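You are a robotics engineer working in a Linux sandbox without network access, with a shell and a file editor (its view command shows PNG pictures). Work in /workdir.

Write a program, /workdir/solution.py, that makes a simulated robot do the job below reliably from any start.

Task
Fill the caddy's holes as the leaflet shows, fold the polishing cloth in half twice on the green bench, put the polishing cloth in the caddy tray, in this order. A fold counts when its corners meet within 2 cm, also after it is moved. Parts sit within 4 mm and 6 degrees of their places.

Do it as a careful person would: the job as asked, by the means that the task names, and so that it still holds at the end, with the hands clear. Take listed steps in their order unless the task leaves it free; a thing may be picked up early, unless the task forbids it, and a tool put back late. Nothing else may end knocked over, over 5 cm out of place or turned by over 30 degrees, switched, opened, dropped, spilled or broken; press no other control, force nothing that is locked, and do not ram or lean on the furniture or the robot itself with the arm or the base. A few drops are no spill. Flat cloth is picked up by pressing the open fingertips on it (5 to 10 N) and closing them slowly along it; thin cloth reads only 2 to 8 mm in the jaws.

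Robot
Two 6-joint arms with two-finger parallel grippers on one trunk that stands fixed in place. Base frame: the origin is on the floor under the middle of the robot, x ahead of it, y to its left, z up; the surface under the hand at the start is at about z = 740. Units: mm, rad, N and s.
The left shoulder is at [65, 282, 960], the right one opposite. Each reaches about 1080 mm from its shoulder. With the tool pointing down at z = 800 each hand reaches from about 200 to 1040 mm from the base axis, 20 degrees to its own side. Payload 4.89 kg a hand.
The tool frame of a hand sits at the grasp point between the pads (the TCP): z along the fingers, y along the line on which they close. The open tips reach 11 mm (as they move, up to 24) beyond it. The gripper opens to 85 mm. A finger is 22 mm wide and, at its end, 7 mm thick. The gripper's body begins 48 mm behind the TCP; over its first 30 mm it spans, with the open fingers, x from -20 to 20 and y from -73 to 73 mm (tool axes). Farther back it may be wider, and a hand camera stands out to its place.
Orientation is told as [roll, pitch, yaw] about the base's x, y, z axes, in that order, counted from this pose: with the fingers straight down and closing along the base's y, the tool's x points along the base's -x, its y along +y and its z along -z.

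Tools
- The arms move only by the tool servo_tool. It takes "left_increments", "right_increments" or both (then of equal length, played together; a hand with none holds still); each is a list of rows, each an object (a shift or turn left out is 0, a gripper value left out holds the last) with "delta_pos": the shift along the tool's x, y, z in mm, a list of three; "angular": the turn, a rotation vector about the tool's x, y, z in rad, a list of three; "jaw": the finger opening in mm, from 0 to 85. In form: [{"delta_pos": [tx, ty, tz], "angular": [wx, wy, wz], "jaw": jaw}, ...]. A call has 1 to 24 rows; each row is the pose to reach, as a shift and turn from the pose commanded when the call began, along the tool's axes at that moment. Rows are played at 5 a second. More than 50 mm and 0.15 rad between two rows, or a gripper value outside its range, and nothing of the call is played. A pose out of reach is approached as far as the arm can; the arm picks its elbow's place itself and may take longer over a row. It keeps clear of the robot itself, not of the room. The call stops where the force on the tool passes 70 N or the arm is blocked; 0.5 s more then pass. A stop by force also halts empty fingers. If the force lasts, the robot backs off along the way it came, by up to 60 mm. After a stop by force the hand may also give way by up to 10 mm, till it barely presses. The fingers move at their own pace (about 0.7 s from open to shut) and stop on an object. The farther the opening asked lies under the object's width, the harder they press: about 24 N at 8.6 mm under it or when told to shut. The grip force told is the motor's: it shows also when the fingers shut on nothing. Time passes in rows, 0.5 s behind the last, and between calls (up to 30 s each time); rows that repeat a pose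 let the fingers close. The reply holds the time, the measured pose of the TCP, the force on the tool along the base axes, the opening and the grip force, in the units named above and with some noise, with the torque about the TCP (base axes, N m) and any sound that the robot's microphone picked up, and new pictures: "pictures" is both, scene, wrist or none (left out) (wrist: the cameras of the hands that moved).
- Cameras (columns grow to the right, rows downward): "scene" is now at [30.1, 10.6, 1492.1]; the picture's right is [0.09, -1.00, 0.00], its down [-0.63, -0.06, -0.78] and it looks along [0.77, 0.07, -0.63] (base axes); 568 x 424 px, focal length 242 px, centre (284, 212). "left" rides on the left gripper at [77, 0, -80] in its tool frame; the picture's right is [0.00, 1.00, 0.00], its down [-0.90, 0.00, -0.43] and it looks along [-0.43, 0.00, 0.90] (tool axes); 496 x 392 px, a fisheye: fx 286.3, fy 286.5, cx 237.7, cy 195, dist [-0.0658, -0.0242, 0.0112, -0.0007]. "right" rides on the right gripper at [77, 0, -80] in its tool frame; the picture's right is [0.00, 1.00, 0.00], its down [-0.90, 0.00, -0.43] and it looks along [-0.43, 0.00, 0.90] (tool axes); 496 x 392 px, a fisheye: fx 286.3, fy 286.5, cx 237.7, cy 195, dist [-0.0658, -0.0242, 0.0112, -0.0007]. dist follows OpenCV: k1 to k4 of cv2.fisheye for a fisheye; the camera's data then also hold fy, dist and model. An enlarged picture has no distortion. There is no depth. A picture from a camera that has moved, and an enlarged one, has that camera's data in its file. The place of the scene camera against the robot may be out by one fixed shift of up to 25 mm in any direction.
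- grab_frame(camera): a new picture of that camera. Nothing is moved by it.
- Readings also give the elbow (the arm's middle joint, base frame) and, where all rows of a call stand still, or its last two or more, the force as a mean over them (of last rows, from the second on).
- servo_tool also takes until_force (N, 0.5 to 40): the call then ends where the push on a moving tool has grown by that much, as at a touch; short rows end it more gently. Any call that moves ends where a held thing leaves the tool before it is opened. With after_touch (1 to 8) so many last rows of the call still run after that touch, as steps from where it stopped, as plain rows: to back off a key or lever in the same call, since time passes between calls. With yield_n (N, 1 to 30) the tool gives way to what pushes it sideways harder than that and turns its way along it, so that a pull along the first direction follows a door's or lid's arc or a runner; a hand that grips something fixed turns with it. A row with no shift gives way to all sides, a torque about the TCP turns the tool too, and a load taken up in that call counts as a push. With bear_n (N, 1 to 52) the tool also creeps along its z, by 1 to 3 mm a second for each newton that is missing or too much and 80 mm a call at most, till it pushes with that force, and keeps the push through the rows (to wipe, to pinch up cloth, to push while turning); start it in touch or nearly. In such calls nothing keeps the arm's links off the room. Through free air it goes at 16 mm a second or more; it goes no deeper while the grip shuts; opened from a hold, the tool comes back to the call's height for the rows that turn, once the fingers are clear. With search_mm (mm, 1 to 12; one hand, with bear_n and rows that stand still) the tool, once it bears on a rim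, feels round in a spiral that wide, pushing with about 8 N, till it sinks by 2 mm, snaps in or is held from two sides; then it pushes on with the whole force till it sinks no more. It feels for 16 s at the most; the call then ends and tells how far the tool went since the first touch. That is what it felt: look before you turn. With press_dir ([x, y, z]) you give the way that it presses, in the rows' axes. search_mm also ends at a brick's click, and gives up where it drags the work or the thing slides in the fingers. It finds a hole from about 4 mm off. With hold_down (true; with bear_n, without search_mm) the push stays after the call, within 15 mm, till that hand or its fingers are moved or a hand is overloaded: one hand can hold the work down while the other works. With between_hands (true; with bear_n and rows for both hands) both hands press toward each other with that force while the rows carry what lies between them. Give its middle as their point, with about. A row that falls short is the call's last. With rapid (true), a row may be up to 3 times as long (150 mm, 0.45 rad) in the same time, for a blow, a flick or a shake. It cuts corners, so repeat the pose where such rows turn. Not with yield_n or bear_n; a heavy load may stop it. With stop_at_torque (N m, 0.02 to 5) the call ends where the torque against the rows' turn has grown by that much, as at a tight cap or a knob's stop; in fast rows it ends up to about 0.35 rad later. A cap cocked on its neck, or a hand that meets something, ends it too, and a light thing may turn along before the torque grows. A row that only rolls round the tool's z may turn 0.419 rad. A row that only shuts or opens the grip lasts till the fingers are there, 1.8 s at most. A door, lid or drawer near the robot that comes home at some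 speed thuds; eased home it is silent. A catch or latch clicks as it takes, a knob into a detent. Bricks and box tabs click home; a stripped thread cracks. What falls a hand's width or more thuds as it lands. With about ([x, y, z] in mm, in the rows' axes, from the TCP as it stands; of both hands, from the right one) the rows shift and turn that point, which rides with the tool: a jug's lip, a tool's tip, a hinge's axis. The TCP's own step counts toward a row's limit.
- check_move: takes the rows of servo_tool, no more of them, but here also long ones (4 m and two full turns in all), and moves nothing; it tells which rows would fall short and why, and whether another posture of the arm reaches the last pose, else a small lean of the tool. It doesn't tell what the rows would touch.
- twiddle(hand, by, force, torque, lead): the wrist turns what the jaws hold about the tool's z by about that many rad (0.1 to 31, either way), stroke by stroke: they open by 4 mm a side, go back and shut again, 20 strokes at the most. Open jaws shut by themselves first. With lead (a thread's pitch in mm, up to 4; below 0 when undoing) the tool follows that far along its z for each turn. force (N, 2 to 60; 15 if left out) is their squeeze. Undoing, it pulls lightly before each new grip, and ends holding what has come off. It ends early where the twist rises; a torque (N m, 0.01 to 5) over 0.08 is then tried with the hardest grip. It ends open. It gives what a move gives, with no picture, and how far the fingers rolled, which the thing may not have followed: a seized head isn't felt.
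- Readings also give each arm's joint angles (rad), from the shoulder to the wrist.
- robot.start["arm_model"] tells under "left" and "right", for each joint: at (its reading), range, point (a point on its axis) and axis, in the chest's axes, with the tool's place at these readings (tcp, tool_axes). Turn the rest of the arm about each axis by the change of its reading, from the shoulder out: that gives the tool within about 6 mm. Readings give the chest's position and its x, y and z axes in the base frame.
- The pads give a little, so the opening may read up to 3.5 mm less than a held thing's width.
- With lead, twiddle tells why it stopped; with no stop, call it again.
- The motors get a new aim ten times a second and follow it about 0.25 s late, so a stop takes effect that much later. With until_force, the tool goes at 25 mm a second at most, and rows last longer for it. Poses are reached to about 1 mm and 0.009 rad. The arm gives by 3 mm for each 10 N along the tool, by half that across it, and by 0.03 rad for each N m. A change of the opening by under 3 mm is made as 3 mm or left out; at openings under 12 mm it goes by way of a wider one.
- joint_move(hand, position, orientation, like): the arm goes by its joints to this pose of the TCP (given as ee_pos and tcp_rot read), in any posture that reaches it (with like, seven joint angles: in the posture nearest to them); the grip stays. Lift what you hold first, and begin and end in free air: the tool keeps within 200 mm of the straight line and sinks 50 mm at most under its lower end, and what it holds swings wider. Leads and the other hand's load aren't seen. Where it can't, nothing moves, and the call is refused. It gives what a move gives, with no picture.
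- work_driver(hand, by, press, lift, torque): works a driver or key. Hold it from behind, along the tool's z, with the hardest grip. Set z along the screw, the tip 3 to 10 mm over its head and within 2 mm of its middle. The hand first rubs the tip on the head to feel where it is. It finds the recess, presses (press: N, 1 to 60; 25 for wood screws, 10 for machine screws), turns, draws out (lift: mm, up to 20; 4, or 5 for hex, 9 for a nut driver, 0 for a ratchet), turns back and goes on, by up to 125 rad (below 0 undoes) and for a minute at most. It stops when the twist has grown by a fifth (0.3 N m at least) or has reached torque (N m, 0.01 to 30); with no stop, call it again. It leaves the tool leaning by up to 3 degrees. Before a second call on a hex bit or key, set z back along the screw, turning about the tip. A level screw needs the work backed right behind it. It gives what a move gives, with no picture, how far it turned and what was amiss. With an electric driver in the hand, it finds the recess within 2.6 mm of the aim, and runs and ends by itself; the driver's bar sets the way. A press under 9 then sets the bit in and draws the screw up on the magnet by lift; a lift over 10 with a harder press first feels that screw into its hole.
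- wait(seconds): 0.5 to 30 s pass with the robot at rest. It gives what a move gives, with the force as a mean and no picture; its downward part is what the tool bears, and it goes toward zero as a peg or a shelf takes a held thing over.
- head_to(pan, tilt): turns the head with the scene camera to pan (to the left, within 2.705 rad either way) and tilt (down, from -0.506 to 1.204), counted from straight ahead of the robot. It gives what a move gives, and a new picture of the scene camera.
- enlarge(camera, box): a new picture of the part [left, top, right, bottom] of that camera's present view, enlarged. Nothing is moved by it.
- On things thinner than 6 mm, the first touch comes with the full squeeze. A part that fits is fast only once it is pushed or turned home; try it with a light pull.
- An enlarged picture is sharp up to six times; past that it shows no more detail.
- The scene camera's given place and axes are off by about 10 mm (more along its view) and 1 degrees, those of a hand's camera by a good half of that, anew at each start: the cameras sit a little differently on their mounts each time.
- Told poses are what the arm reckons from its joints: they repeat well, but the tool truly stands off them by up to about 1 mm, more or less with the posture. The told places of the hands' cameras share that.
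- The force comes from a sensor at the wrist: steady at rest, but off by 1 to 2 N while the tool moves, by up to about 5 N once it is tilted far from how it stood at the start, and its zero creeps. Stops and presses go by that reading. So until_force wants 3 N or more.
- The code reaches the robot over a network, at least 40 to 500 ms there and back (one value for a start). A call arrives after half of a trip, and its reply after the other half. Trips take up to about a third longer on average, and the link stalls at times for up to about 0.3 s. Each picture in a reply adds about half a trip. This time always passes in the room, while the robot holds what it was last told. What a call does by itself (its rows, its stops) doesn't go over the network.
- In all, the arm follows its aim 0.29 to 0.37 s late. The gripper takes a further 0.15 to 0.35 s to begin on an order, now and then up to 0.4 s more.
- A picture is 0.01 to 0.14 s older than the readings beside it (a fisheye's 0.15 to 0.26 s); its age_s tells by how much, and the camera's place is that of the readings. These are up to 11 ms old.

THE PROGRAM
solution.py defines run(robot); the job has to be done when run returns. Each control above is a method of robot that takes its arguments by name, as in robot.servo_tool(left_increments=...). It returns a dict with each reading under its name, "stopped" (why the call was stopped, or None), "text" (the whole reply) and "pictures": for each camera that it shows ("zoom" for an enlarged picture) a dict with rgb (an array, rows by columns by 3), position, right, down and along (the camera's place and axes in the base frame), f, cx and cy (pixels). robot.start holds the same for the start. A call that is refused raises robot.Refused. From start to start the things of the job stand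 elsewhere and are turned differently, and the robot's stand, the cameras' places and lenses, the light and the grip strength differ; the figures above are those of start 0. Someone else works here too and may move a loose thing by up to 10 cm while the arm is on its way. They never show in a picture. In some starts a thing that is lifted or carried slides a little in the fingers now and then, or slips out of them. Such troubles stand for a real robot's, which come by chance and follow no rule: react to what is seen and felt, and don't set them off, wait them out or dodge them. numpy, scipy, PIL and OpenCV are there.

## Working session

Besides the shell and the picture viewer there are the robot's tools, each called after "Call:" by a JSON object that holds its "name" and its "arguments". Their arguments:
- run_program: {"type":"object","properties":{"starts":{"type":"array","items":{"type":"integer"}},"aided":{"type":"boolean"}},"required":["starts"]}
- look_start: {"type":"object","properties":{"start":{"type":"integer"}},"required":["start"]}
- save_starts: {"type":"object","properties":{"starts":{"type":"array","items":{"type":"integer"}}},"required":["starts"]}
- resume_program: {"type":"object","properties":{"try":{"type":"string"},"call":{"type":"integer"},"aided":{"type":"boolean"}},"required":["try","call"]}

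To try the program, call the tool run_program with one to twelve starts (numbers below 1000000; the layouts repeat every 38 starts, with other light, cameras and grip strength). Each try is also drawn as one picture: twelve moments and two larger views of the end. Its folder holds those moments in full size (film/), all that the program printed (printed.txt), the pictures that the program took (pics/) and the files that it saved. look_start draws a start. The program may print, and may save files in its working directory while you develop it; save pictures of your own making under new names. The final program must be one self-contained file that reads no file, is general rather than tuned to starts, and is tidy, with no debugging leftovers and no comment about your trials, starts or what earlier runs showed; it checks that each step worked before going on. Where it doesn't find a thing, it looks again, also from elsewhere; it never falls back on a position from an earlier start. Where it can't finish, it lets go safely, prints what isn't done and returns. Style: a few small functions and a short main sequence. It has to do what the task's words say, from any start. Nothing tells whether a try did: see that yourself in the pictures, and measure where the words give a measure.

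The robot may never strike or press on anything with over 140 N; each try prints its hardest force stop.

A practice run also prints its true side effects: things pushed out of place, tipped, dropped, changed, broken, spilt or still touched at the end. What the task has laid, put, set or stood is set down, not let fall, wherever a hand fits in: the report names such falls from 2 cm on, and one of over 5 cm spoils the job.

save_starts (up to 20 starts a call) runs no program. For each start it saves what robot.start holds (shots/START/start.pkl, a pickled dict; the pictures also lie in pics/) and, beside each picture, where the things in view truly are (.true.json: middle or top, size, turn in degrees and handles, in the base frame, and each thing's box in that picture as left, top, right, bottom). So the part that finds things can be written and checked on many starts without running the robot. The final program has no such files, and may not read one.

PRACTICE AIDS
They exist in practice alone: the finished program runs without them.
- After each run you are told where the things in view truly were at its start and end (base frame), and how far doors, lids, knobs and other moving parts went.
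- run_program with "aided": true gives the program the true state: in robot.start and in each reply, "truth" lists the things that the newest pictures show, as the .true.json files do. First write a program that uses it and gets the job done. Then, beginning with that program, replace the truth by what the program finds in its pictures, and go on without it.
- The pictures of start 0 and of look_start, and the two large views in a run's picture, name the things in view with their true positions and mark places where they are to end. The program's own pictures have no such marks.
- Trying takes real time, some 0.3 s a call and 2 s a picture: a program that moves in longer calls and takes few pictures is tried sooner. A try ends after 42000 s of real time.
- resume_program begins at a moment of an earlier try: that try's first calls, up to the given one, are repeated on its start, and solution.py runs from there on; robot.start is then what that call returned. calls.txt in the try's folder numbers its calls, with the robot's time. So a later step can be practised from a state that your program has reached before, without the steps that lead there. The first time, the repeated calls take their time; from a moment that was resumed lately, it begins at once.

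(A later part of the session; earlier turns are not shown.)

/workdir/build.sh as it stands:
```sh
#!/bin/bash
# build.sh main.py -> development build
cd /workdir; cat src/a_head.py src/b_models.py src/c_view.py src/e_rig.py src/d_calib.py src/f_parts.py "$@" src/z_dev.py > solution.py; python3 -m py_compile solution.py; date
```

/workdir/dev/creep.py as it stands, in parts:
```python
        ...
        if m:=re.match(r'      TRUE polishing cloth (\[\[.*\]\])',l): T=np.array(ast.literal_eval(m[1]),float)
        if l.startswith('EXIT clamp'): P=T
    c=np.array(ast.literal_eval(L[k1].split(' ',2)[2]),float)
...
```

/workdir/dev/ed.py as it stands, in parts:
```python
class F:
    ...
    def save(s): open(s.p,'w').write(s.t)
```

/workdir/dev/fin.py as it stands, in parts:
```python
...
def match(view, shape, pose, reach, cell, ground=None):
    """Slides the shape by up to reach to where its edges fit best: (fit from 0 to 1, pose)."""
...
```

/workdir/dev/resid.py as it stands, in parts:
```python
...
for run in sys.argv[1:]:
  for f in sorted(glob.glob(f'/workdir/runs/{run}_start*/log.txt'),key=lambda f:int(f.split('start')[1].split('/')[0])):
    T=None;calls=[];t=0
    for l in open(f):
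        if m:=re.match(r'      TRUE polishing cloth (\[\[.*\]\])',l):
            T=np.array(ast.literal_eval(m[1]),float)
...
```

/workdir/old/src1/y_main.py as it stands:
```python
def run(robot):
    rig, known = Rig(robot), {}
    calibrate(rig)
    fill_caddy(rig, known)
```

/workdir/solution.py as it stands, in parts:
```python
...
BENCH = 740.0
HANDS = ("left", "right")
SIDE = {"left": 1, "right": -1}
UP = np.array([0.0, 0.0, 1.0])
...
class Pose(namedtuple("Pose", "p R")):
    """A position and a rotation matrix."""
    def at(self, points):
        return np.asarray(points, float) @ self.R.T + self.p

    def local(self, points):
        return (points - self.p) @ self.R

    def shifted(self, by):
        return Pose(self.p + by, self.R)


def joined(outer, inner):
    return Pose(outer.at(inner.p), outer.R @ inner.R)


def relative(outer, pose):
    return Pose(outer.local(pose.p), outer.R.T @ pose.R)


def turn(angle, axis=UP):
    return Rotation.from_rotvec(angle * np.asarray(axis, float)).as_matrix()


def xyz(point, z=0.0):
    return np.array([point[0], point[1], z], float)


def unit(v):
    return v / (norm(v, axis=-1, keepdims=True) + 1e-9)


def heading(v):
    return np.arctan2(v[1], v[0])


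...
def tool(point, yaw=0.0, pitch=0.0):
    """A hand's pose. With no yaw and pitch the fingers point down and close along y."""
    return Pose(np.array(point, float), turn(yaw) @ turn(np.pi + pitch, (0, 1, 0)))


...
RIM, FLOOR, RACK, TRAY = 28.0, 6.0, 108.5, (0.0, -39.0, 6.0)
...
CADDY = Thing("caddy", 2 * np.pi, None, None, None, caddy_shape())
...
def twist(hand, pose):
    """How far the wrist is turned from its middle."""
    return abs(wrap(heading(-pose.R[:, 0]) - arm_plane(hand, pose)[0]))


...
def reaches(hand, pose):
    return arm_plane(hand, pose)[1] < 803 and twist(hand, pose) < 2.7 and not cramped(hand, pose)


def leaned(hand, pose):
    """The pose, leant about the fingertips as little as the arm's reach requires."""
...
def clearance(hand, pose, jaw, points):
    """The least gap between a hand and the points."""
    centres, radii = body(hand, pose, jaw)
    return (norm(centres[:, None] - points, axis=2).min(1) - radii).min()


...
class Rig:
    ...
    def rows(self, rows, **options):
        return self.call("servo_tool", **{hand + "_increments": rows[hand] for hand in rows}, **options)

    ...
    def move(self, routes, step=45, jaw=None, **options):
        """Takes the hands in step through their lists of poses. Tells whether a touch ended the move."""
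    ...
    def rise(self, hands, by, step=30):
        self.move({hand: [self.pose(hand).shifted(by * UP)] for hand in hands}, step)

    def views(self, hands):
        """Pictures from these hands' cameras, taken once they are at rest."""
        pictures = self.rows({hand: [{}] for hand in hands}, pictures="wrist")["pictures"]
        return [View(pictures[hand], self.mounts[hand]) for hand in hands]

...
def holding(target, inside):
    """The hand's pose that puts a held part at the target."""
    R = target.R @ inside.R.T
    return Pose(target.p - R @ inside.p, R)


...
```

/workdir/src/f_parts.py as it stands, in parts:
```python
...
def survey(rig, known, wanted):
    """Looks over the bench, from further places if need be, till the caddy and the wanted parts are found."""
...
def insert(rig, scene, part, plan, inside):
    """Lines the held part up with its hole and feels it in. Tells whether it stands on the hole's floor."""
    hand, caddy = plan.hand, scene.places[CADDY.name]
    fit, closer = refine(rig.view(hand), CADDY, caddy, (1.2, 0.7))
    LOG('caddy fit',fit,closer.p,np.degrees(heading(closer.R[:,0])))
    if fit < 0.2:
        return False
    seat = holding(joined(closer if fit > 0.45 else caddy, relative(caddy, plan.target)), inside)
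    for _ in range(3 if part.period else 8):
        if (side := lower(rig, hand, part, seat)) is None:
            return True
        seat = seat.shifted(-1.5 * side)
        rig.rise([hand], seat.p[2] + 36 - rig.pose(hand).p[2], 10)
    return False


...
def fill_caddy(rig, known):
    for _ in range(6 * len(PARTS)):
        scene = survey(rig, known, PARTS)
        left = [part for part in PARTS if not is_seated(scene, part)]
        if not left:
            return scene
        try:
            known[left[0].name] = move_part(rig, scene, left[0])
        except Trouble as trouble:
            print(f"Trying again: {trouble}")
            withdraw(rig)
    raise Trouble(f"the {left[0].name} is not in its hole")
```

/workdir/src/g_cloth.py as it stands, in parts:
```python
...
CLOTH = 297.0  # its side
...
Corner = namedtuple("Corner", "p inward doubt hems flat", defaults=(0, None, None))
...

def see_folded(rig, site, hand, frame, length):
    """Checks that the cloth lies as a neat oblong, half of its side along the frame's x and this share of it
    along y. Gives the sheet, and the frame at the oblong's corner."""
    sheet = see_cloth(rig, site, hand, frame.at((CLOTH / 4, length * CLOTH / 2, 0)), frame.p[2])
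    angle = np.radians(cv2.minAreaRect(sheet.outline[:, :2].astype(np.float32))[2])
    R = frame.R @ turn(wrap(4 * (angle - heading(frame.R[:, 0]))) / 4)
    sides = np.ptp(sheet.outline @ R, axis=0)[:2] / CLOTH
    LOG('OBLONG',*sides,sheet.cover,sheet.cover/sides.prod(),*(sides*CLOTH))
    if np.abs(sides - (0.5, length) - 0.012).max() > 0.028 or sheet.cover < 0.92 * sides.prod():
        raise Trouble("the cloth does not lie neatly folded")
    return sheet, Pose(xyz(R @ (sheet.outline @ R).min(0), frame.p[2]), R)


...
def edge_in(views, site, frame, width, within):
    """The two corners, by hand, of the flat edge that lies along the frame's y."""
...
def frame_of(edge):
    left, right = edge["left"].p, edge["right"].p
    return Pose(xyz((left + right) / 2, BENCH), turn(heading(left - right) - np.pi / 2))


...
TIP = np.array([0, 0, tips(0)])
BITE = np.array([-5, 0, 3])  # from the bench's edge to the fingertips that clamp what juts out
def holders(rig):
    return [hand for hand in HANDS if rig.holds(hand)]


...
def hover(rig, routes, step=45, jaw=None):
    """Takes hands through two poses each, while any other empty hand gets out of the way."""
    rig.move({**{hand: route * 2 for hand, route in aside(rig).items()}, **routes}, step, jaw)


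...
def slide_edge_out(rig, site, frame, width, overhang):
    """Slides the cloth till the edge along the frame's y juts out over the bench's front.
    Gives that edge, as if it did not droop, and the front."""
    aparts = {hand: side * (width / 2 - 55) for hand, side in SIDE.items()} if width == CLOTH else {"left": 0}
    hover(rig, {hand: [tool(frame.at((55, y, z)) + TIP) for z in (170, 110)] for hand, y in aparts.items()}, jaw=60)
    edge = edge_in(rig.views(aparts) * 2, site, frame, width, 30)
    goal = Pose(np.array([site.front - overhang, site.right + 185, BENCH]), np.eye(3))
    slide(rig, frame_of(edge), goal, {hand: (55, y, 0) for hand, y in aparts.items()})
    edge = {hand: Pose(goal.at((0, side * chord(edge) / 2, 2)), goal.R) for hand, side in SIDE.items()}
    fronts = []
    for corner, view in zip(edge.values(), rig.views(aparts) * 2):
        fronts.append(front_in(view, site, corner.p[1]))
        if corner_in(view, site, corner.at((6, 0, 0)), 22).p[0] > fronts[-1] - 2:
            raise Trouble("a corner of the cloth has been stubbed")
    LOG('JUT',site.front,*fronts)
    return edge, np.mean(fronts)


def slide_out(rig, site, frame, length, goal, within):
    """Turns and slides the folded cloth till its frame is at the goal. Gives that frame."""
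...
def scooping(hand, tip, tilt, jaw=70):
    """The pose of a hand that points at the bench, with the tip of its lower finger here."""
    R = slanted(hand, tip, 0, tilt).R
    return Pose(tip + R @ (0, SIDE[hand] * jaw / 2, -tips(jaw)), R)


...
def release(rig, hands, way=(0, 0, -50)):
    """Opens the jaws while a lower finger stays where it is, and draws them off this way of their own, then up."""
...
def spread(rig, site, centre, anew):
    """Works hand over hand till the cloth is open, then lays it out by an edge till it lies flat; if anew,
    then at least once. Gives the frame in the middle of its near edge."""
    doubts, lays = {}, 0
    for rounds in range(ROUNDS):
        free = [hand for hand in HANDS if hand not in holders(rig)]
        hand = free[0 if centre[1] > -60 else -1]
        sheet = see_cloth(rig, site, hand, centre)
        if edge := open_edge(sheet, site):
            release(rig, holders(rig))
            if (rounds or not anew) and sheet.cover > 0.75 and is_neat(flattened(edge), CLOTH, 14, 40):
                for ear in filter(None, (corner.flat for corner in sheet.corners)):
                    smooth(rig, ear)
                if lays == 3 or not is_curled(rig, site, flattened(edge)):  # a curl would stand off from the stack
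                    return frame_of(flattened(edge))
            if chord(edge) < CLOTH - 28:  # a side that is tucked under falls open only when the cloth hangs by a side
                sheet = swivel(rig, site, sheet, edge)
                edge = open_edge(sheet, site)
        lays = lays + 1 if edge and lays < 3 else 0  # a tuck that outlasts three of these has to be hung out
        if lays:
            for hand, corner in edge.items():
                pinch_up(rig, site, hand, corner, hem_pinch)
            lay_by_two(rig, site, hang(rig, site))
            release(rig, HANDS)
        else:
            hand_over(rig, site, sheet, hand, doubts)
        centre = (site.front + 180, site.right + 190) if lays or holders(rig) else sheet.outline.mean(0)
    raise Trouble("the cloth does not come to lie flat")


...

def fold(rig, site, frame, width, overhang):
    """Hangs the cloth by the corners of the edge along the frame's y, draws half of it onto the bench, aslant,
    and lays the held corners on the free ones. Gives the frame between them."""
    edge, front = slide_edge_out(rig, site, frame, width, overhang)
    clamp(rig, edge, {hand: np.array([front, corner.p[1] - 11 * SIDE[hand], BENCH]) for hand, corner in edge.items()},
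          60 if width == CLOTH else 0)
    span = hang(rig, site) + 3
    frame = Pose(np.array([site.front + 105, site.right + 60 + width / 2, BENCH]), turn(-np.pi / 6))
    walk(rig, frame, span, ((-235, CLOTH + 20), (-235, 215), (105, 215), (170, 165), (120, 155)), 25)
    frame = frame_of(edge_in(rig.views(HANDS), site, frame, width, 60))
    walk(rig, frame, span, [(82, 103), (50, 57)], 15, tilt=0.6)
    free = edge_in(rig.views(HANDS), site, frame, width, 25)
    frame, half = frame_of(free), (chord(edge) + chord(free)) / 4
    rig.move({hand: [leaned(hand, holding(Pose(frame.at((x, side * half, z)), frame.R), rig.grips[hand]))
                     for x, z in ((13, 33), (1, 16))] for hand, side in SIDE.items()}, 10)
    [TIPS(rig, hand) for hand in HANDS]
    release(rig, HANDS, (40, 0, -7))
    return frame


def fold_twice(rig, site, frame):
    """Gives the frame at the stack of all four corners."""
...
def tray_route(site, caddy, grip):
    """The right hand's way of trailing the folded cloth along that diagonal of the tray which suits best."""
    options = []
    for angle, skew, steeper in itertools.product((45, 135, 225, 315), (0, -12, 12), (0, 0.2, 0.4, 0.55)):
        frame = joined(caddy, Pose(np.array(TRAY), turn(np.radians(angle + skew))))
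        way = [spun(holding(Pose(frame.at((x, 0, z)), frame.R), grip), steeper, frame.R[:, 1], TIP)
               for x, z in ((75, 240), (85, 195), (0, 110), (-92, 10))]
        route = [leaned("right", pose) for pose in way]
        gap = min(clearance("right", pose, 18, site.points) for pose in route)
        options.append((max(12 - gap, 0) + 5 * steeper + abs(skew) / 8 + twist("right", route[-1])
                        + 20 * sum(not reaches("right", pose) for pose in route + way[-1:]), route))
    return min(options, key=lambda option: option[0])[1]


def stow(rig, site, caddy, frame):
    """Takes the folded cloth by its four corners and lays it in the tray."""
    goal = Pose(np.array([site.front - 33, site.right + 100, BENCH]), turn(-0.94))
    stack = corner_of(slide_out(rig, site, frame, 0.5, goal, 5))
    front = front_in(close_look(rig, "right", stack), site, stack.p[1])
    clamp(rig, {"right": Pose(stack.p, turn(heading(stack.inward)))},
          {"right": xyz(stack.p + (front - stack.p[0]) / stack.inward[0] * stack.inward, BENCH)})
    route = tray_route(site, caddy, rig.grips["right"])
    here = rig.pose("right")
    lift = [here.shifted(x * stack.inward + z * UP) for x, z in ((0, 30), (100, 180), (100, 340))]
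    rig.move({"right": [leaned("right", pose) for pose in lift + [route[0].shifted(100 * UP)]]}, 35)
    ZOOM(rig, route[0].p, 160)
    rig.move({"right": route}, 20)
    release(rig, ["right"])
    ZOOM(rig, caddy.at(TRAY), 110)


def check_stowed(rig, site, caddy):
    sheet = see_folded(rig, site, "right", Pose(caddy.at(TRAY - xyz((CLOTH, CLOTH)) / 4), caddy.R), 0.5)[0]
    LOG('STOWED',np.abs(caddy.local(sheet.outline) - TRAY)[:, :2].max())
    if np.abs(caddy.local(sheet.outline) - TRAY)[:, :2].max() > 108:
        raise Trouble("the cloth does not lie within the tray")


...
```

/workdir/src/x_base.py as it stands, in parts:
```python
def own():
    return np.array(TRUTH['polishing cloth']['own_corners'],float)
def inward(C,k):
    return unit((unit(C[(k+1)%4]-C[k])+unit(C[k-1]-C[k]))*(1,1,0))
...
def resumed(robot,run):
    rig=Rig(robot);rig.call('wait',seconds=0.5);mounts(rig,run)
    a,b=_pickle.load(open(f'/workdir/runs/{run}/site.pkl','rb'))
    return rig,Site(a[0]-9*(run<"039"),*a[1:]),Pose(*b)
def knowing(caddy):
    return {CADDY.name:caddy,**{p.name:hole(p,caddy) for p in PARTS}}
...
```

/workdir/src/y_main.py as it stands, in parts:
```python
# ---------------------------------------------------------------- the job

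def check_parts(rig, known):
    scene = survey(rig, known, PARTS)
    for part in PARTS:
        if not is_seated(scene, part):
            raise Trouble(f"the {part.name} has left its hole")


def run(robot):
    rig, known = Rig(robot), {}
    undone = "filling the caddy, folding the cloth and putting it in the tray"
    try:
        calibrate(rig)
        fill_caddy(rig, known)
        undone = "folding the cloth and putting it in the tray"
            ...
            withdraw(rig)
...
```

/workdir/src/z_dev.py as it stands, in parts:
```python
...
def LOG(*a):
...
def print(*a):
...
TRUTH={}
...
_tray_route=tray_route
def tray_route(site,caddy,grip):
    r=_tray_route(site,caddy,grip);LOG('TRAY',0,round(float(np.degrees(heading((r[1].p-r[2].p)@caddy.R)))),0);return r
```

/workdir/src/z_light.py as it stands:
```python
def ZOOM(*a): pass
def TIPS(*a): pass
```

View /workdir/view/a.png

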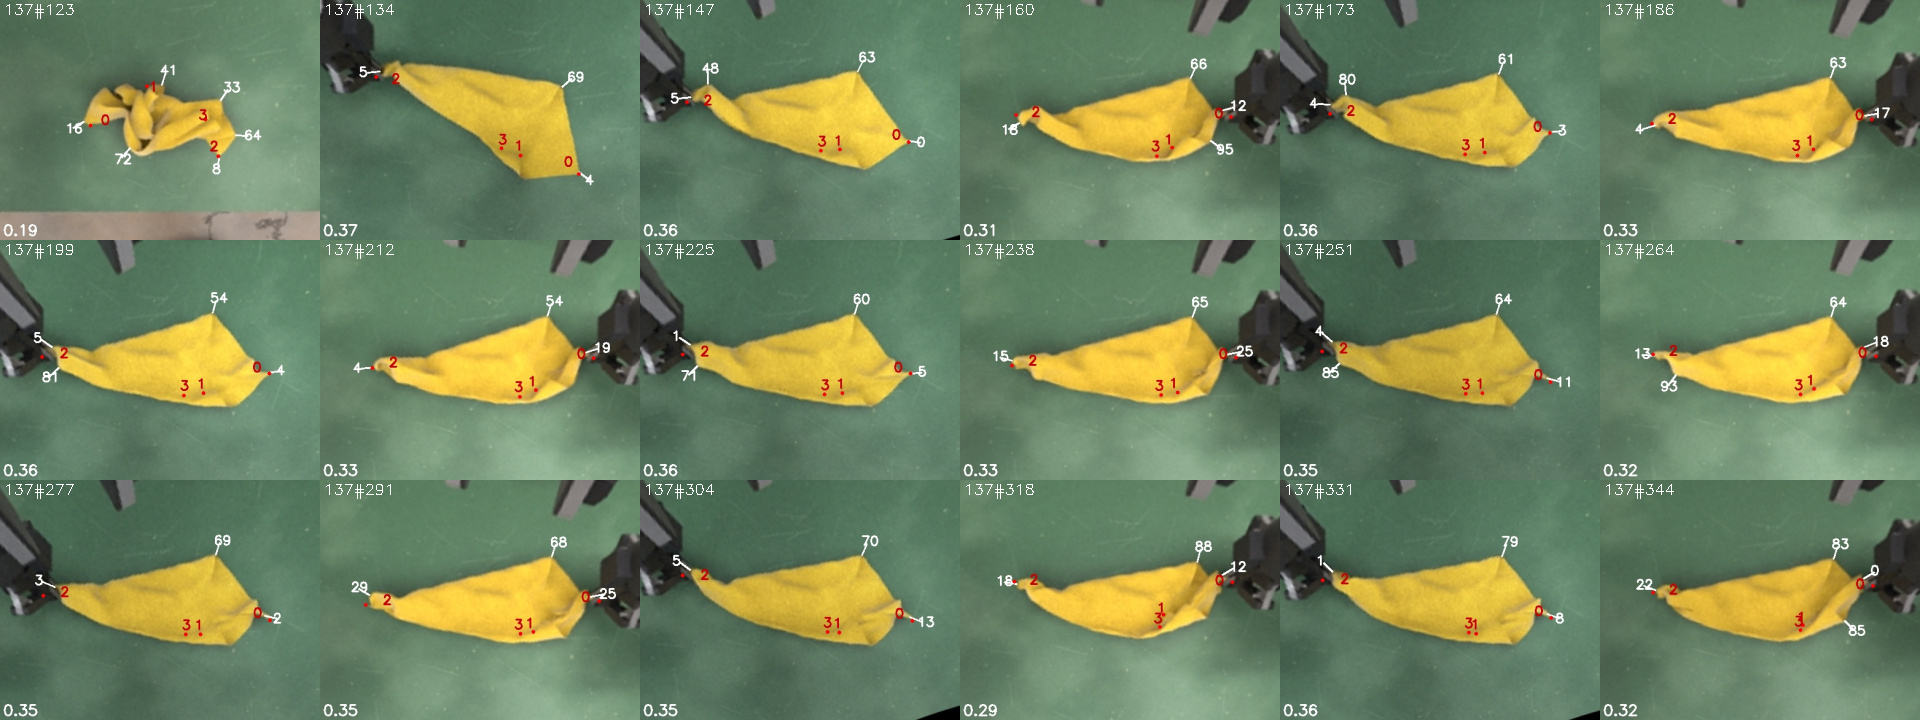

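```bash
cd /workdir; python3 - <<'EOF'
import sys;sys.path.insert(0,'dev');from ed import F
g=F('g_cloth.py')
g.rep('''def see_folded(rig, site, hand, frame, length):
    """Checks that the cloth lies as a neat oblong, half of its side along the frame's x and this share of it
    along y. Gives the sheet, and the frame at the oblong's corner."""''','''def see_folded(rig, site, hand, frame, length, filled=0.92):
    """Checks that the cloth fills a neat oblong, half of its side along the frame's x and this share of it
    along y. Gives the sheet, and the frame at the oblong's corner."""''')
g.rep("sheet.cover < 0.92 * sides.prod()","sheet.cover < filled * sides.prod()")
g.rep('''    sheet = see_folded(rig, site, "right", Pose(caddy.at(TRAY - xyz((CLOTH, CLOTH)) / 4), caddy.R), 0.5)[0]''',
'''    sheet = see_folded(rig, site, "right", Pose(caddy.at(TRAY - xyz((CLOTH, CLOTH)) / 4), caddy.R), 0.5, 0.89)[0]''')
g.rep("> fronts[-1] - 2:","> fronts[-1] - 3.5:")
g.rep("free = edge_in(rig.views(HANDS), site, frame, width, 25)","free = edge_in(rig.views(HANDS), site, frame, width, 32)")
g.rep('''        lays = lays + 1 if edge''','''        elif rounds % 6 == 5 and sheet.cover < 0.45:  # the hands may just be swapping the same two corners
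            release(rig, holders(rig))
        lays = lays + 1 if edge''')
g.rep('''def fold(rig, site, frame, width, overhang):''','''def pat(rig, site, corners):
    """Presses down corners that have just been laid, as they tend to stand off from those under them."""
    def over(hand, corner, *heights):
        poses = [tool(corner.p + 20 * corner.inward + TIP, heading(corner.inward) + a) for a in (-np.pi / 2, np.pi / 2)]
        pose = min(poses, key=lambda pose: twist(hand, pose) + max(10 - clearance(hand, pose, 14, site.points), 0))
        LOG('PAT',hand,pose.p,twist(hand,pose),clearance(hand, leaned(hand,pose), 14, site.points))
        return [leaned(hand, pose.shifted(z * UP)) for z in heights]

    hover(rig, {hand: over(hand, corner, 120, 30) for hand, corner in corners.items()}, 30, jaw=14)
    rig.move({hand: over(hand, corner, 0) for hand, corner in corners.items()}, 4, until_force=4)
    rig.rows({hand: [{}] * 10 for hand in corners}, bear_n=8)
    rig.rise(corners, 110)


def fold(rig, site, frame, width, overhang):''')
g.rep('''    release(rig, HANDS, (40, 0, -7))
''','''    release(rig, HANDS, (40, 0, -7))
    LOG('LAID',*([frame.local(np.array(TRUTH['polishing cloth']['own_corners'],float)).round().astype(int).tolist()] if TRUTH else []))
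    pat(rig, site, {hand: Corner(frame.at((0, SIDE[hand] * half, 0)), unit(frame.R @ (1, -SIDE[hand], 0)))
                    for hand in (HANDS if width == CLOTH else ["left"])})
''')
g.rep('''    """The right hand's way of trailing the folded cloth along that diagonal of the tray which suits best."""''',
'''    """The right hand's way of trailing the folded cloth along that diagonal of the tray which suits best,
    and the place where the corners come to lie."""''')
g.rep('''                        + 20 * sum(not reaches("right", pose) for pose in route + way[-1:]), route))
    return min(options, key=lambda option: option[0])[1]''','''                        + 20 * sum(not reaches("right", pose) for pose in route + way[-1:]),
                        route, Corner(frame.at((-92, 0, 0)), frame.R[:, 0])))
    return min(options, key=lambda option: option[0])[1:]''')
g.rep('''    route = tray_route(site, caddy, rig.grips["right"])''','''    route, end = tray_route(site, caddy, rig.grips["right"])''')
g.rep('''    release(rig, ["right"])
    ZOOM''','''    release(rig, ["right"])
    LOG('INTRAY',*([Pose(end.p,turn(heading(end.inward))).local(np.array(TRUTH['polishing cloth']['own_corners'],float)).round().astype(int).tolist()] if TRUTH else []))
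    pat(rig, site, {"right": end})
    LOG('PATTED',*([Pose(end.p,turn(heading(end.inward))).local(np.array(TRUTH['polishing cloth']['own_corners'],float)).round().astype(int).tolist()] if TRUTH else []))
    ZOOM''')
g.save()
F('f_parts.py').rep("if fit < 0.2:","if fit < 0.22:").rep("joined(closer if fit > 0.45 else caddy, relative","joined(closer, relative").save()
F('y_main.py').rep("    except Trouble as trouble:\n        print(f\"Not done","    except Exception as trouble:\n        LOG('CRASH' if not isinstance(trouble,Trouble) else 'END',_tb.format_exc())\n        print(f\"Not done").save()
F('z_dev.py').rep("r=_tray_route(site,caddy,grip);LOG('TRAY',0,round(float(np.degrees(heading((r[1].p-r[2].p)@caddy.R)))),0);return r","r=_tray_route(site,caddy,grip);LOG('TRAY',0,round(float(np.degrees(heading(r[1].inward@caddy.R)))),0);return r").save()
EOF
cat > src/x13.py <<'EOF'
def run(robot):
    rig,site,caddy=resumed(robot,RUN)
    known=knowing(caddy)
    frame=fold_twice(rig,site,spread(rig,site,(site.front+180,site.right+190),False))
    stow(rig,site,survey(rig,known,()).places[CADDY.name],frame)
    check_stowed(rig,site,caddy)
RUN='105_start145'
EOF
./build.sh src/g_cloth.py src/x_base.py src/x13.py; cat src/z_light.py >> solution.py; ./lg.sh 105_start145 160 172
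```

```text
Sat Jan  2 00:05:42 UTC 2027
  #160 R9 [939 -61 924] [-14 -10  92] w29 
   T 697,257,741 | 957,212,741 | 971,-54,753 | 687,-38,741
  #161 R10 [708 72 1159] [  0 -11  28] w29 
   T 697,257,741 | 957,212,741 | 971,-54,752 | 687,-38,741
SHEET 0.93 (974,-53) d9 (698,255) d15 (969,208) d19 (689,-39) d30
  #163 L2 [951 220 772] [  0  -7 -90] w11 
   T 697,257,741 | 947,215,757 | 971,-54,752 | 687,-38,741
  #164 L4 [951 220 772] [  0  -7 -90] w30 
   T 696,257,741 | 944,205,774 | 971,-54,752 | 687,-38,741
  #165 L9 [948 225 924] [  5  -7 -91] w30 
   T 696,256,741 | 968,226,763 | 971,-54,752 | 687,-38,741
NEAT 293 14 29
  #166 L17 [810 104 856] [-1 19 -2] w30 R17 [538 -519 1121] a0 w29 
  #168 L11 [724 218 850] a-53 w30 R11 [540 -520 1120] a0 w29 
CLOSE [697 255] (696,255) d3 off[  1. 274.]
CLOSE [697 255] (696,256) d0 off[  1. 273.]
CURL left 2
  #170 L15 [540 519 1121] a0 w30 R15 [721 -6.3 849] a44 w29 
CLOSE [688 -38] (688,-38) d20 off[  1. 283.]
CLOSE [688 -38] (687,-38) d18 off[  0. 284.]
CURL right 1
  #172 L12 [753 201 874] a0 w60 R12 [745 12 874] a0 w60 
```

```bash
cd /workdir; cat > src/x13.py <<'EOF'
def run(robot):
    rig,site,caddy=resumed(robot,'105_start145')
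    known=knowing(caddy)
    edge={'left':Corner(np.array([791,264,742.]),0),'right':Corner(np.array([650,15,742.]),0)}
    frame=frame_of(edge);half=(294+286)/4
    grips={h:relative(scooping(h,np.array([14,-11*s,0.])+BITE,0.9,0),Pose(np.array([0,0,2.]),np.eye(3))) for h,s in SIDE.items()}
    rig.move({hand: [leaned(hand, holding(Pose(frame.at((x, side * half, z)), frame.R), grips[hand]))
                     for x, z in ((13,33),(1,16))] for hand, side in SIDE.items()}, 10)
    release(rig, HANDS, (40, 0, -7))
    pat(rig, site, {hand: Corner(frame.at((0, SIDE[hand] * half, 0)), unit(frame.R @ (1, -SIDE[hand], 0))) for hand in HANDS})
    LOG('F1',frame.local(own()).round().tolist())
    end_on = Pose(np.array([site.front + 30, site.right + 185 + CLOTH / 4, BENCH]), turn(-np.pi / 2))
    frame = slide_out(rig, site, Pose(frame.at((0, -CLOTH / 2, 0)), frame.R), 1, end_on, 20)
    frame = fold(rig, site, Pose(frame.at((CLOTH / 4, 0, 0)), frame.R @ turn(np.pi / 2)), CLOTH / 2, 21)
    frame=Pose(frame.at((0, CLOTH / 4, 0)), frame.R @ turn(-np.pi / 2))
    stow(rig,site,survey(rig,known,()).places[CADDY.name],frame)
    check_stowed(rig,site,caddy)
EOF
./build.sh src/g_cloth.py src/x_base.py src/x13.py; cat src/z_light.py >> solution.py
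```

```text
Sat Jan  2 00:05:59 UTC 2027
```

Call:
{"name": "resume_program", "arguments": {"try": "105_start145", "call": 195, "aided": true}}

```text
start 145: the program ran to its end; ended at 705 s after 80 calls; force stops 0; side effects: none; picture: runs/113_start145/film.png
truly, at the start (base frame, mm): polishing caddy middle [864.0, -282.0, 754.0], turned -170.0 degrees; shellac bottle middle [765.0, 25.0, 798.0], turned -101.0 degrees; oil dropper middle [922.0, 148.0, 791.0], turned 137.0 degrees; beeswax jar middle [856.0, 296.0, 767.0], turned 123.0 degrees; cork block middle [960.0, -31.0, 762.0], turned 13.0 degrees; polishing cloth middle [731.0, 244.0, 757.0], its own corners [[710.0, 345.0, 741.0], [780.0, 268.0, 742.0], [702.0, 135.0, 741.0], [694.0, 159.0, 766.0]], 21% lying open; green bench top [978.0, -20.0, 740.0], turned -90.0 degrees; caddy tray top [857.0, -243.0, 746.0], turned -170.0 degrees
truly, at the end (base frame, mm): polishing caddy middle [864.0, -282.0, 754.0], turned -170.0 degrees; shellac bottle middle [962.0, -375.0, 804.0], turned -136.0 degrees; oil dropper middle [913.0, -383.0, 797.0], turned 102.0 degrees; beeswax jar middle [859.0, -394.0, 773.0], turned 69.0 degrees; cork block middle [801.0, -402.0, 768.0], turned 10.0 degrees; polishing cloth middle [852.0, -249.0, 749.0], its own corners [[772.0, -187.0, 747.0], [773.0, -190.0, 751.0], [776.0, -190.0, 757.0], [782.0, -197.0, 756.0]], 26% lying open; green bench top [978.0, -20.0, 740.0], turned -90.0 degrees; caddy tray top [857.0, -243.0, 746.0], turned -170.0 degrees
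real 481
```

```bash
cd /workdir; grep -E "^(F1|PAT|LAID|FOLDED|INTRAY|OBLONG|STOWED|PRINT|CRASH)" runs/113_start145/log.txt
```

```text
PAT left [797.3 246.4 764. ] 0.32 318.13
PAT right [668.3  18.7 764. ] 1.4 101.35
PAT left [797.3 246.4 764. ] 0.32 318.13
PAT right [668.3  18.7 764. ] 1.4 101.35
F1 [[-3.0, 147.0, 1.0], [-2.0, 148.0, 1.0], [-6.0, -145.0, 2.0], [-0.0, -144.0, 7.0]]
OBLONG 0.52 1.03 0.5 0.94 154.83 306.88
OBLONG 0.52 1.03 0.5 0.94 154.08 305.37
LAID [[-1, 73, 1], [-1, 71, 5], [0, 73, 9], [3, 67, 9]]
PAT left [774.3 111.2 764. ] 0.49 192.56
PAT left [774.3 111.2 764. ] 0.49 192.56
FOLDED 148.5 [[0, 73, 1], [-1, 71, 3], [0, 73, 8], [3, 67, 8]]
OBLONG 0.52 0.51 0.26 0.97 153.64 151.39
OBLONG 0.51 0.51 0.25 0.97 151.48 151.75
INTRAY [[-9, -1, 1], [-6, -4, 6], [-4, -2, 14], [5, -3, 12]]
PAT right [ 796.4 -202.9  770. ] 0.85 32.58
PAT right [ 796.4 -202.9  770. ] 0.85 32.58
PATTED [[-9, -1, 1], [-7, -3, 5], [-4, -1, 11], [5, -3, 10]]
OBLONG 0.49 0.5 0.23 0.96 146.04 147.02
STOWED 84.49
```

```bash
cd /workdir; python3 - <<'EOF'
import sys;sys.path.insert(0,'dev');from ed import F
g=F('g_cloth.py')
g.rep('''    rig.move({hand: [leaned(hand, holding(Pose(frame.at((x, side * half, z)), frame.R), rig.grips[hand]))
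                     for x, z in ((13, 33), (1, 16))] for hand, side in SIDE.items()}, 10)
''','''    corners = {hand: Corner(frame.at((1, side * half, 0)), unit(frame.R @ (1, -side, 0))) for hand, side in SIDE.items()}
    upper = "right" if width == CLOTH else "left"  # this corner ends on top of the stack, where it creeps inward
    aims = {hand: Pose(corner.p - 3 * (hand == upper) * corner.inward, frame.R) for hand, corner in corners.items()}
    rig.move({hand: [leaned(hand, holding(Pose(aim.at(by), aim.R), rig.grips[hand])) for by in ((12, 0, 33), 16 * UP)]
              for hand, aim in aims.items()}, 10)
''')
g.rep('''    pat(rig, site, {hand: Corner(frame.at((0, SIDE[hand] * half, 0)), unit(frame.R @ (1, -SIDE[hand], 0)))
                    for hand in (HANDS if width == CLOTH else ["left"])})
''','''    pat(rig, site, corners if width == CLOTH else {upper: corners[upper]})
''')
g.save()
EOF
./build.sh src/g_cloth.py src/y_main.py; cat src/z_light.py >> solution.py; grep -n "def fold(" -A28 src/g_cloth.py
```

```text
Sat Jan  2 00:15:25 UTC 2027
571:def fold(rig, site, frame, width, overhang):
572-    """Hangs the cloth by the corners of the edge along the frame's y, draws half of it onto the bench, aslant,
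573-    and lays the held corners on the free ones. Gives the frame between them."""
574-    edge, front = slide_edge_out(rig, site, frame, width, overhang)
575-    clamp(rig, edge, {hand: np.array([front, corner.p[1] - 11 * SIDE[hand], BENCH]) for hand, corner in edge.items()},
576-          60 if width == CLOTH else 0)
577-    span = hang(rig, site) + 3
578-    frame = Pose(np.array([site.front + 105, site.right + 60 + width / 2, BENCH]), turn(-np.pi / 6))
579-    walk(rig, frame, span, ((-235, CLOTH + 20), (-235, 215), (105, 215), (170, 165), (120, 155)), 25)
580-    frame = frame_of(edge_in(rig.views(HANDS), site, frame, width, 60))
581-    walk(rig, frame, span, [(82, 103), (50, 57)], 15, tilt=0.6)
582-    free = edge_in(rig.views(HANDS), site, frame, width, 32)
583-    frame, half = frame_of(free), (chord(edge) + chord(free)) / 4
584-    corners = {hand: Corner(frame.at((1, side * half, 0)), unit(frame.R @ (1, -side, 0))) for hand, side in SIDE.items()}
585-    upper = "right" if width == CLOTH else "left"  # this corner ends on top of the stack, where it creeps inward
586-    aims = {hand: Pose(corner.p - 3 * (hand == upper) * corner.inward, frame.R) for hand, corner in corners.items()}
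587-    rig.move({hand: [leaned(hand, holding(Pose(aim.at(by), aim.R), rig.grips[hand])) for by in ((12, 0, 33), 16 * UP)]
588-              for hand, aim in aims.items()}, 10)
589-    [TIPS(rig, hand) for hand in HANDS]
590-    release(rig, HANDS, (40, 0, -7))
591-    LOG('LAID',*([frame.local(np.array(TRUTH['polishing cloth']['own_corners'],float)).round().astype(int).tolist()] if TRUTH else []))
592-    pat(rig, site, corners if width == CLOTH else {upper: corners[upper]})
593-    return frame
594-
595-
596-def fold_twice(rig, site, frame):
597-    """Gives the frame at the stack of all four corners."""
598-    frame = fold(rig, site, frame, CLOTH, 13)
599-    end_on = Pose(np.array([site.front + 30, site.right + 185 + CLOTH / 4, BENCH]), turn(-np.pi / 2))
```

Call:
{"name": "run_program", "arguments": {"starts": [149,150], "aided": true}}

```text
start 149: the program ran to its end; ended at 719 s after 284 calls; force stops 0; side effects: none; picture: runs/114_start149/film.png
truly, at the start (base frame, mm): polishing caddy middle [714.0, -274.0, 754.0], turned -90.0 degrees; shellac bottle middle [1014.0, 313.0, 798.0], turned -136.0 degrees; oil dropper middle [743.0, -114.0, 791.0], turned 38.0 degrees; beeswax jar middle [775.0, -6.0, 767.0], turned -35.0 degrees; cork block middle [883.0, 165.0, 762.0], turned -84.0 degrees; polishing cloth middle [650.0, 171.0, 756.0], its own corners [[631.0, 268.0, 741.0], [683.0, 161.0, 741.0], [570.0, 97.0, 741.0], [632.0, 93.0, 764.0]], 21% lying open; green bench top [878.0, -20.0, 740.0], turned -90.0 degrees; caddy tray top [675.0, -274.0, 746.0], turned -90.0 degrees
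truly, at the end (base frame, mm): polishing caddy middle [714.0, -274.0, 754.0], turned -90.0 degrees; shellac bottle middle [822.0, -195.0, 804.0], turned 178.0 degrees; oil dropper middle [823.0, -245.0, 797.0], turned 97.0 degrees; beeswax jar middle [822.0, -300.0, 773.0], turned -2.0 degrees; cork block middle [822.0, -357.0, 768.0], turned 90.0 degrees; polishing cloth middle [675.0, -279.0, 750.0], its own corners [[610.0, -209.0, 751.0], [609.0, -208.0, 750.0], [604.0, -211.0, 750.0], [606.0, -211.0, 747.0]], 26% lying open; green bench top [878.0, -20.0, 740.0], turned -90.0 degrees; caddy tray top [675.0, -274.0, 746.0], turned -90.0 degrees
real 1382

start 150: the program ran to its end; ended at 652 s after 256 calls; force stops 0; side effects: none; picture: runs/114_start150/film.png
truly, at the start (base frame, mm): polishing caddy middle [792.0, -283.0, 754.0], turned 89.0 degrees; shellac bottle middle [619.0, -59.0, 798.0], turned 22.0 degrees; oil dropper middle [754.0, 95.0, 791.0], turned -36.0 degrees; beeswax jar middle [803.0, 374.0, 767.0], turned 31.0 degrees; cork block middle [889.0, -45.0, 762.0], turned 134.0 degrees; polishing cloth middle [623.0, 217.0, 753.0], its own corners [[575.0, 307.0, 741.0], [663.0, 256.0, 741.0], [623.0, 99.0, 741.0], [652.0, 129.0, 771.0]], 23% lying open; green bench top [878.0, -20.0, 740.0], turned -90.0 degrees; caddy tray top [831.0, -283.0, 746.0], turned 89.0 degrees
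truly, at the end (base frame, mm): polishing caddy middle [791.0, -281.0, 754.0], turned 90.0 degrees; shellac bottle middle [682.0, -360.0, 804.0], turned 7.0 degrees; oil dropper middle [682.0, -311.0, 797.0], turned -141.0 degrees; beeswax jar middle [682.0, -256.0, 773.0], turned -15.0 degrees; cork block middle [683.0, -197.0, 768.0], turned 90.0 degrees; polishing cloth middle [828.0, -278.0, 749.0], its own corners [[905.0, -216.0, 747.0], [899.0, -212.0, 751.0], [900.0, -214.0, 754.0], [889.0, -218.0, 755.0]], 26% lying open; green bench top [878.0, -20.0, 740.0], turned -90.0 degrees; caddy tray top [830.0, -282.0, 746.0], turned 90.0 degrees
real 1325
```

```bash
cd /workdir; python3 dev/story.py 114 | fold -w 220; grep -E "^(PAT|LAID|FOLDED|INTRAY|STOWED|PRINT|CRASH)" runs/114_start*/log.txt | uniq | cut -d/ -f2- | sed 's/log.txt//'; grep -n -B3 "TRUE polishing caddy" runs/114_start150/log.txt | cut -c1-220
```

```text
149: 
   SITE#120(528,-64) s.2 l2w37 l2 one s.36 r? s.44 r1w2 s.87 n(291,31,6) cl1/1 cr1/1 F#170 n(289,21,0) n(285,0,1) n(289,1,0) fold<7 2> s.51 s.51 slide<6 3> F#215 n(146,2,0) n(137,0,7) n(134,0,17) fold<11> s.27 s.26 slide
<12> stow<6> s.24 STOWED#281:82.
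150: 
   SITE#91(527,-90) s.22 l0 one s.39 r2 s.45 l1 s.92 n(293,0,30) cl6/5 cr2/1 F#144 n(289,16,12) n(289,0,0) n(289,0,0) fold<6 10> s.5 s.5 slide<7 10> F#188 n(142,0,3) n(135,32,22) n(142,14,0) fold<11> s.26 s.25 slide<14> 
stow<18> s.24 STOWED#253:82.
114_start149/:LAID [[-5, -148, 3], [-3, -146, 1], [-5, 148, 1], [-1, 145, 11]]
114_start149/:PAT left [712.1 253.3 764. ] 0.34 354.85
114_start149/:PAT right [587.2  24.3 764. ] 1.35 107.52
114_start149/:PAT left [712.1 253.3 764. ] 0.34 354.85
114_start149/:PAT right [587.2  24.3 764. ] 1.35 107.52
114_start149/:FOLDED 297.0 [[-5, -148, 1], [-4, -147, 1], [-6, 146, 1], [-2, 146, 6]]
114_start149/:LAID [[-3, 73, 6], [-2, 74, 5], [-5, 70, 5], [-1, 65, 1]]
114_start149/:PAT left [684.2 114.4 764. ] 0.5 218.27
114_start149/:FOLDED 148.5 [[-3, 75, 5], [-2, 74, 4], [-5, 70, 4], [-1, 65, 1]]
114_start149/:INTRAY [[0, 0, 5], [-1, 0, 4], [-2, -6, 4], [-1, -4, 1]]
114_start149/:PAT right [ 623.9 -222.8  770. ] 0.67 33.07
114_start149/:PATTED [[0, 0, 5], [-1, 0, 4], [-2, -6, 4], [-1, -4, 1]]
114_start149/:STOWED 82.91
114_start150/:LAID [[-7, 143, 4], [-1, 146, 1], [-8, -147, 2], [0, -146, 12]]
114_start150/:PAT left [704.7 218.2 764. ] 0.36 325.46
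114_start150/:PAT right [572.1  -6.3 764. ] 1.35 92.25
114_start150/:PAT left [704.7 218.2 764. ] 0.36 325.46
114_start150/:PAT right [572.1  -6.3 764. ] 1.35 92.25
114_start150/:FOLDED 297.0 [[-8, 143, 3], [-4, 147, 1], [-9, -147, 2], [-1, -146, 8]]
114_start150/:LAID [[-1, 72, 1], [-4, 70, 5], [-5, 75, 8], [-1, 67, 12]]
114_start150/:PAT left [674.9  84.  764. ] 0.56 194.75
114_start150/:FOLDED 148.5 [[-1, 72, 1], [-4, 70, 4], [-5, 75, 7], [-1, 67, 11]]
114_start150/:INTRAY [[-6, 7, 2], [-5, -1, 6], [-4, 2, 13], [6, -4, 13]]
114_start150/:PAT right [ 881.  -230.4  770. ] 0.86 33.76
114_start150/:PATTED [[-7, 7, 1], [-6, 0, 5], [-5, 2, 8], [6, -3, 9]]
114_start150/:STOWED 82.75
1:      TRUE polishing caddy [792.0, -283.0, 754.0] 89.0 0
--
138-      TRUE cork block [684.0, -199.0, 790.0] 91.0 1
139-depth [-0.1 -0.5 22.1]
140-  #84 servo t=204.1/234 L14 [683.0 -197.7 789.4] [  0 -20 -91] F[0.1 -0.9 0.3] w70.5 g40 {'bear_n': 6, 'search_mm': 4} the left tool went since the first touch: [-0.8, 1.5, -21.9] stopped in row 14 (left hand): it sa
141:      TRUE polishing caddy [791.0, -281.0, 754.0] 90.0 0
```

```bash
cd /workdir; cat > dev/aim.py <<'EOF'
# aim.py RUN...: fold 1, in the frame aimed at: free corner (x, y outward, z) at the last look and after; held corner after
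import sys,glob,re,ast,numpy as np
R=[]
for run in sys.argv[1:]:
  for f in sorted(glob.glob(f'/workdir/runs/{run}_start*/log.txt'),key=lambda f:int(f.split('start')[1].split('/')[0])):
    T=None
    for l in open(f):
        if m:=re.match(r'      TRUE polishing cloth (\[\[.*\]\])',l): T=np.array(ast.literal_eval(m[1]),float)
        if l.startswith('EXIT clamp'): P=T
        if l.startswith('NEAT'): S=T;ch=float(l.split()[1])
        if m:=re.match(r'FOLDED 297\S* (.*)',l):
            c=np.array(ast.literal_eval(m[1]),float)
            a=T[:,:2]-T[:,:2].mean(0);b=c[:,:2]-c[:,:2].mean(0);U,_,V=np.linalg.svd(a.T@b);Q=U@V
            if np.linalg.det(Q)<0: Q=U@np.diag([1,-1])@V
            s=np.c_[(S[:,:2]-T[:,:2].mean(0))@Q+c[:,:2].mean(0),S[:,2]-740]
            held=list(np.argsort(P[:,0])[:2]);free=[i for i in range(4) if i not in held]
            held.sort(key=lambda i:-c[i,1]);free.sort(key=lambda i:-c[i,1])
            r=np.array([[(q[0],abs(q[1])-ch/2,q[2]) for q in (s[fr],c[fr],c[h])] for fr,h in zip(free,held)])
            if np.abs(r).max()>30: continue
            R.append(r);fm=lambda r:'  ||'.join(' |'.join('%4.0f%4.0f%3.0f'%tuple(q) for q in side) for side in r)
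            print(f.split('/')[3].replace('_start',':').ljust(8),fm(r))
print('median  ',fm(np.median(R,0)));print('sd      ',fm(np.std(R,0)))
EOF
python3 dev/aim.py 100 105 114
```

```text
100:76     -1   1  1 |  -1   3  1 |   1  10  1  ||  -2   2  4 |  -2   2  1 |  -3   2  3
100:78     -1   1  1 |  -1   2  1 |   0   6 13  ||   5  -2 13 |   0  -1 11 |   0   5 15
100:79     -0  -0  1 |  -4   1  1 |   6   3  2  ||  -1   2  7 |  -2   2  4 |  -8   4  5
100:80     -2  -0  1 | -13  -0  1 |   4  -9 10  ||   2   0  4 |   5   1  5 |  -1  -6 16
100:83     -1   1  1 |  -1   1  1 |  -2  -4 10  ||  -0   1  4 |  -1   2  4 |   7  -3 13
100:84     -2   4  4 |  -3   3  2 |   0   4  3  ||  -1   0  1 |  -9  -0  1 |  -6  -0  3
100:85      0   0  1 |   0   2  1 |  -2   3  3  ||  -0   1  1 |   0   2  1 |  -2   3  1
100:87      0   0  1 |   0   0  1 |  -3  -1  6  ||  -3   4  5 |  -3   3  4 |   0   1  5
100:88     -1   2  1 |   0   3  1 |   5   7  2  ||  -1   0  1 |  -5  -0  1 |  -3  -7 14
105:137    -2   6  9 |  -3   5  4 |   0   3  5  ||  -2   1  2 |  -2   1  1 |  -5   1 10
105:138     1   1  1 |   0   1  1 |  -3  -1  3  ||   1  -1  1 |   0  -0  1 |   1   1 11
105:139    -0   0  1 |  -1   1  1 | -10  -3  1  ||  -3   4  7 |  -4   3  5 |   2   5  5
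105:139    -0   2  2 |  -2   2  1 |  -5   6  7  ||  -3   4  7 |  -5   4  5 |   1   5 11
105:141     5  -0 18 |   2  18 14 |  12   6  2  ||  -1   4  6 | -18 -20  5 |  -8  -3  5
105:142     0   2  1 |  -2   2  1 |   0   3  5  ||  -1  -2  1 |  -1  -1  1 |   0   2  4
105:143    -0   0  1 |  -1   1  1 |  -1   6  7  ||   1   2  7 |   1   3  2 |   1   3  4
105:144    -1  -0  1 |  -7   2  1 |  -1   2  2  ||   2  -1  7 |   1   1  1 |  -2   5  2
105:144    -2   1  1 |  -3   2  1 |   0   2  8  ||  -2   4  6 |  -2   4  4 |   0   3 10
105:145    -0   3  4 |  -1   4  1 |  -3   3 14  ||  -1   1  3 |  -6   2  2 |   0   2 11
105:146    -2  -0  1 |  -2  -0  1 | -13  -5 10  ||  -2   3  6 |  -3   4  5 |   0   4  6
105:147    -1   1  1 |  -3   3  1 |   2   3  8  ||  -3  -1  1 |  -6  -0  1 | -10   2  6
105:148    -0   3  8 |  -3   3  6 |   2   0  7  ||  -1   2  2 |  -2   2  2 |   0   4  2
114:149    -3   1  1 |  -6   2  1 |  -2   2  6  ||  -1   2  2 |  -4   3  1 |  -5   4  1
114:150    -2   1  1 |  -4   2  1 |  -8  -2  3  ||  -2   2  3 |  -9   2  2 |  -1   1  8
median     -1   1  1 |  -2   2  1 |  -0   3  6  ||  -1   2  4 |  -2   2  2 |  -0   2  6
sd          1   1  4 |   3   3  3 |   5   4  4  ||   2   2  3 |   4   5  2 |   4   3  5
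```

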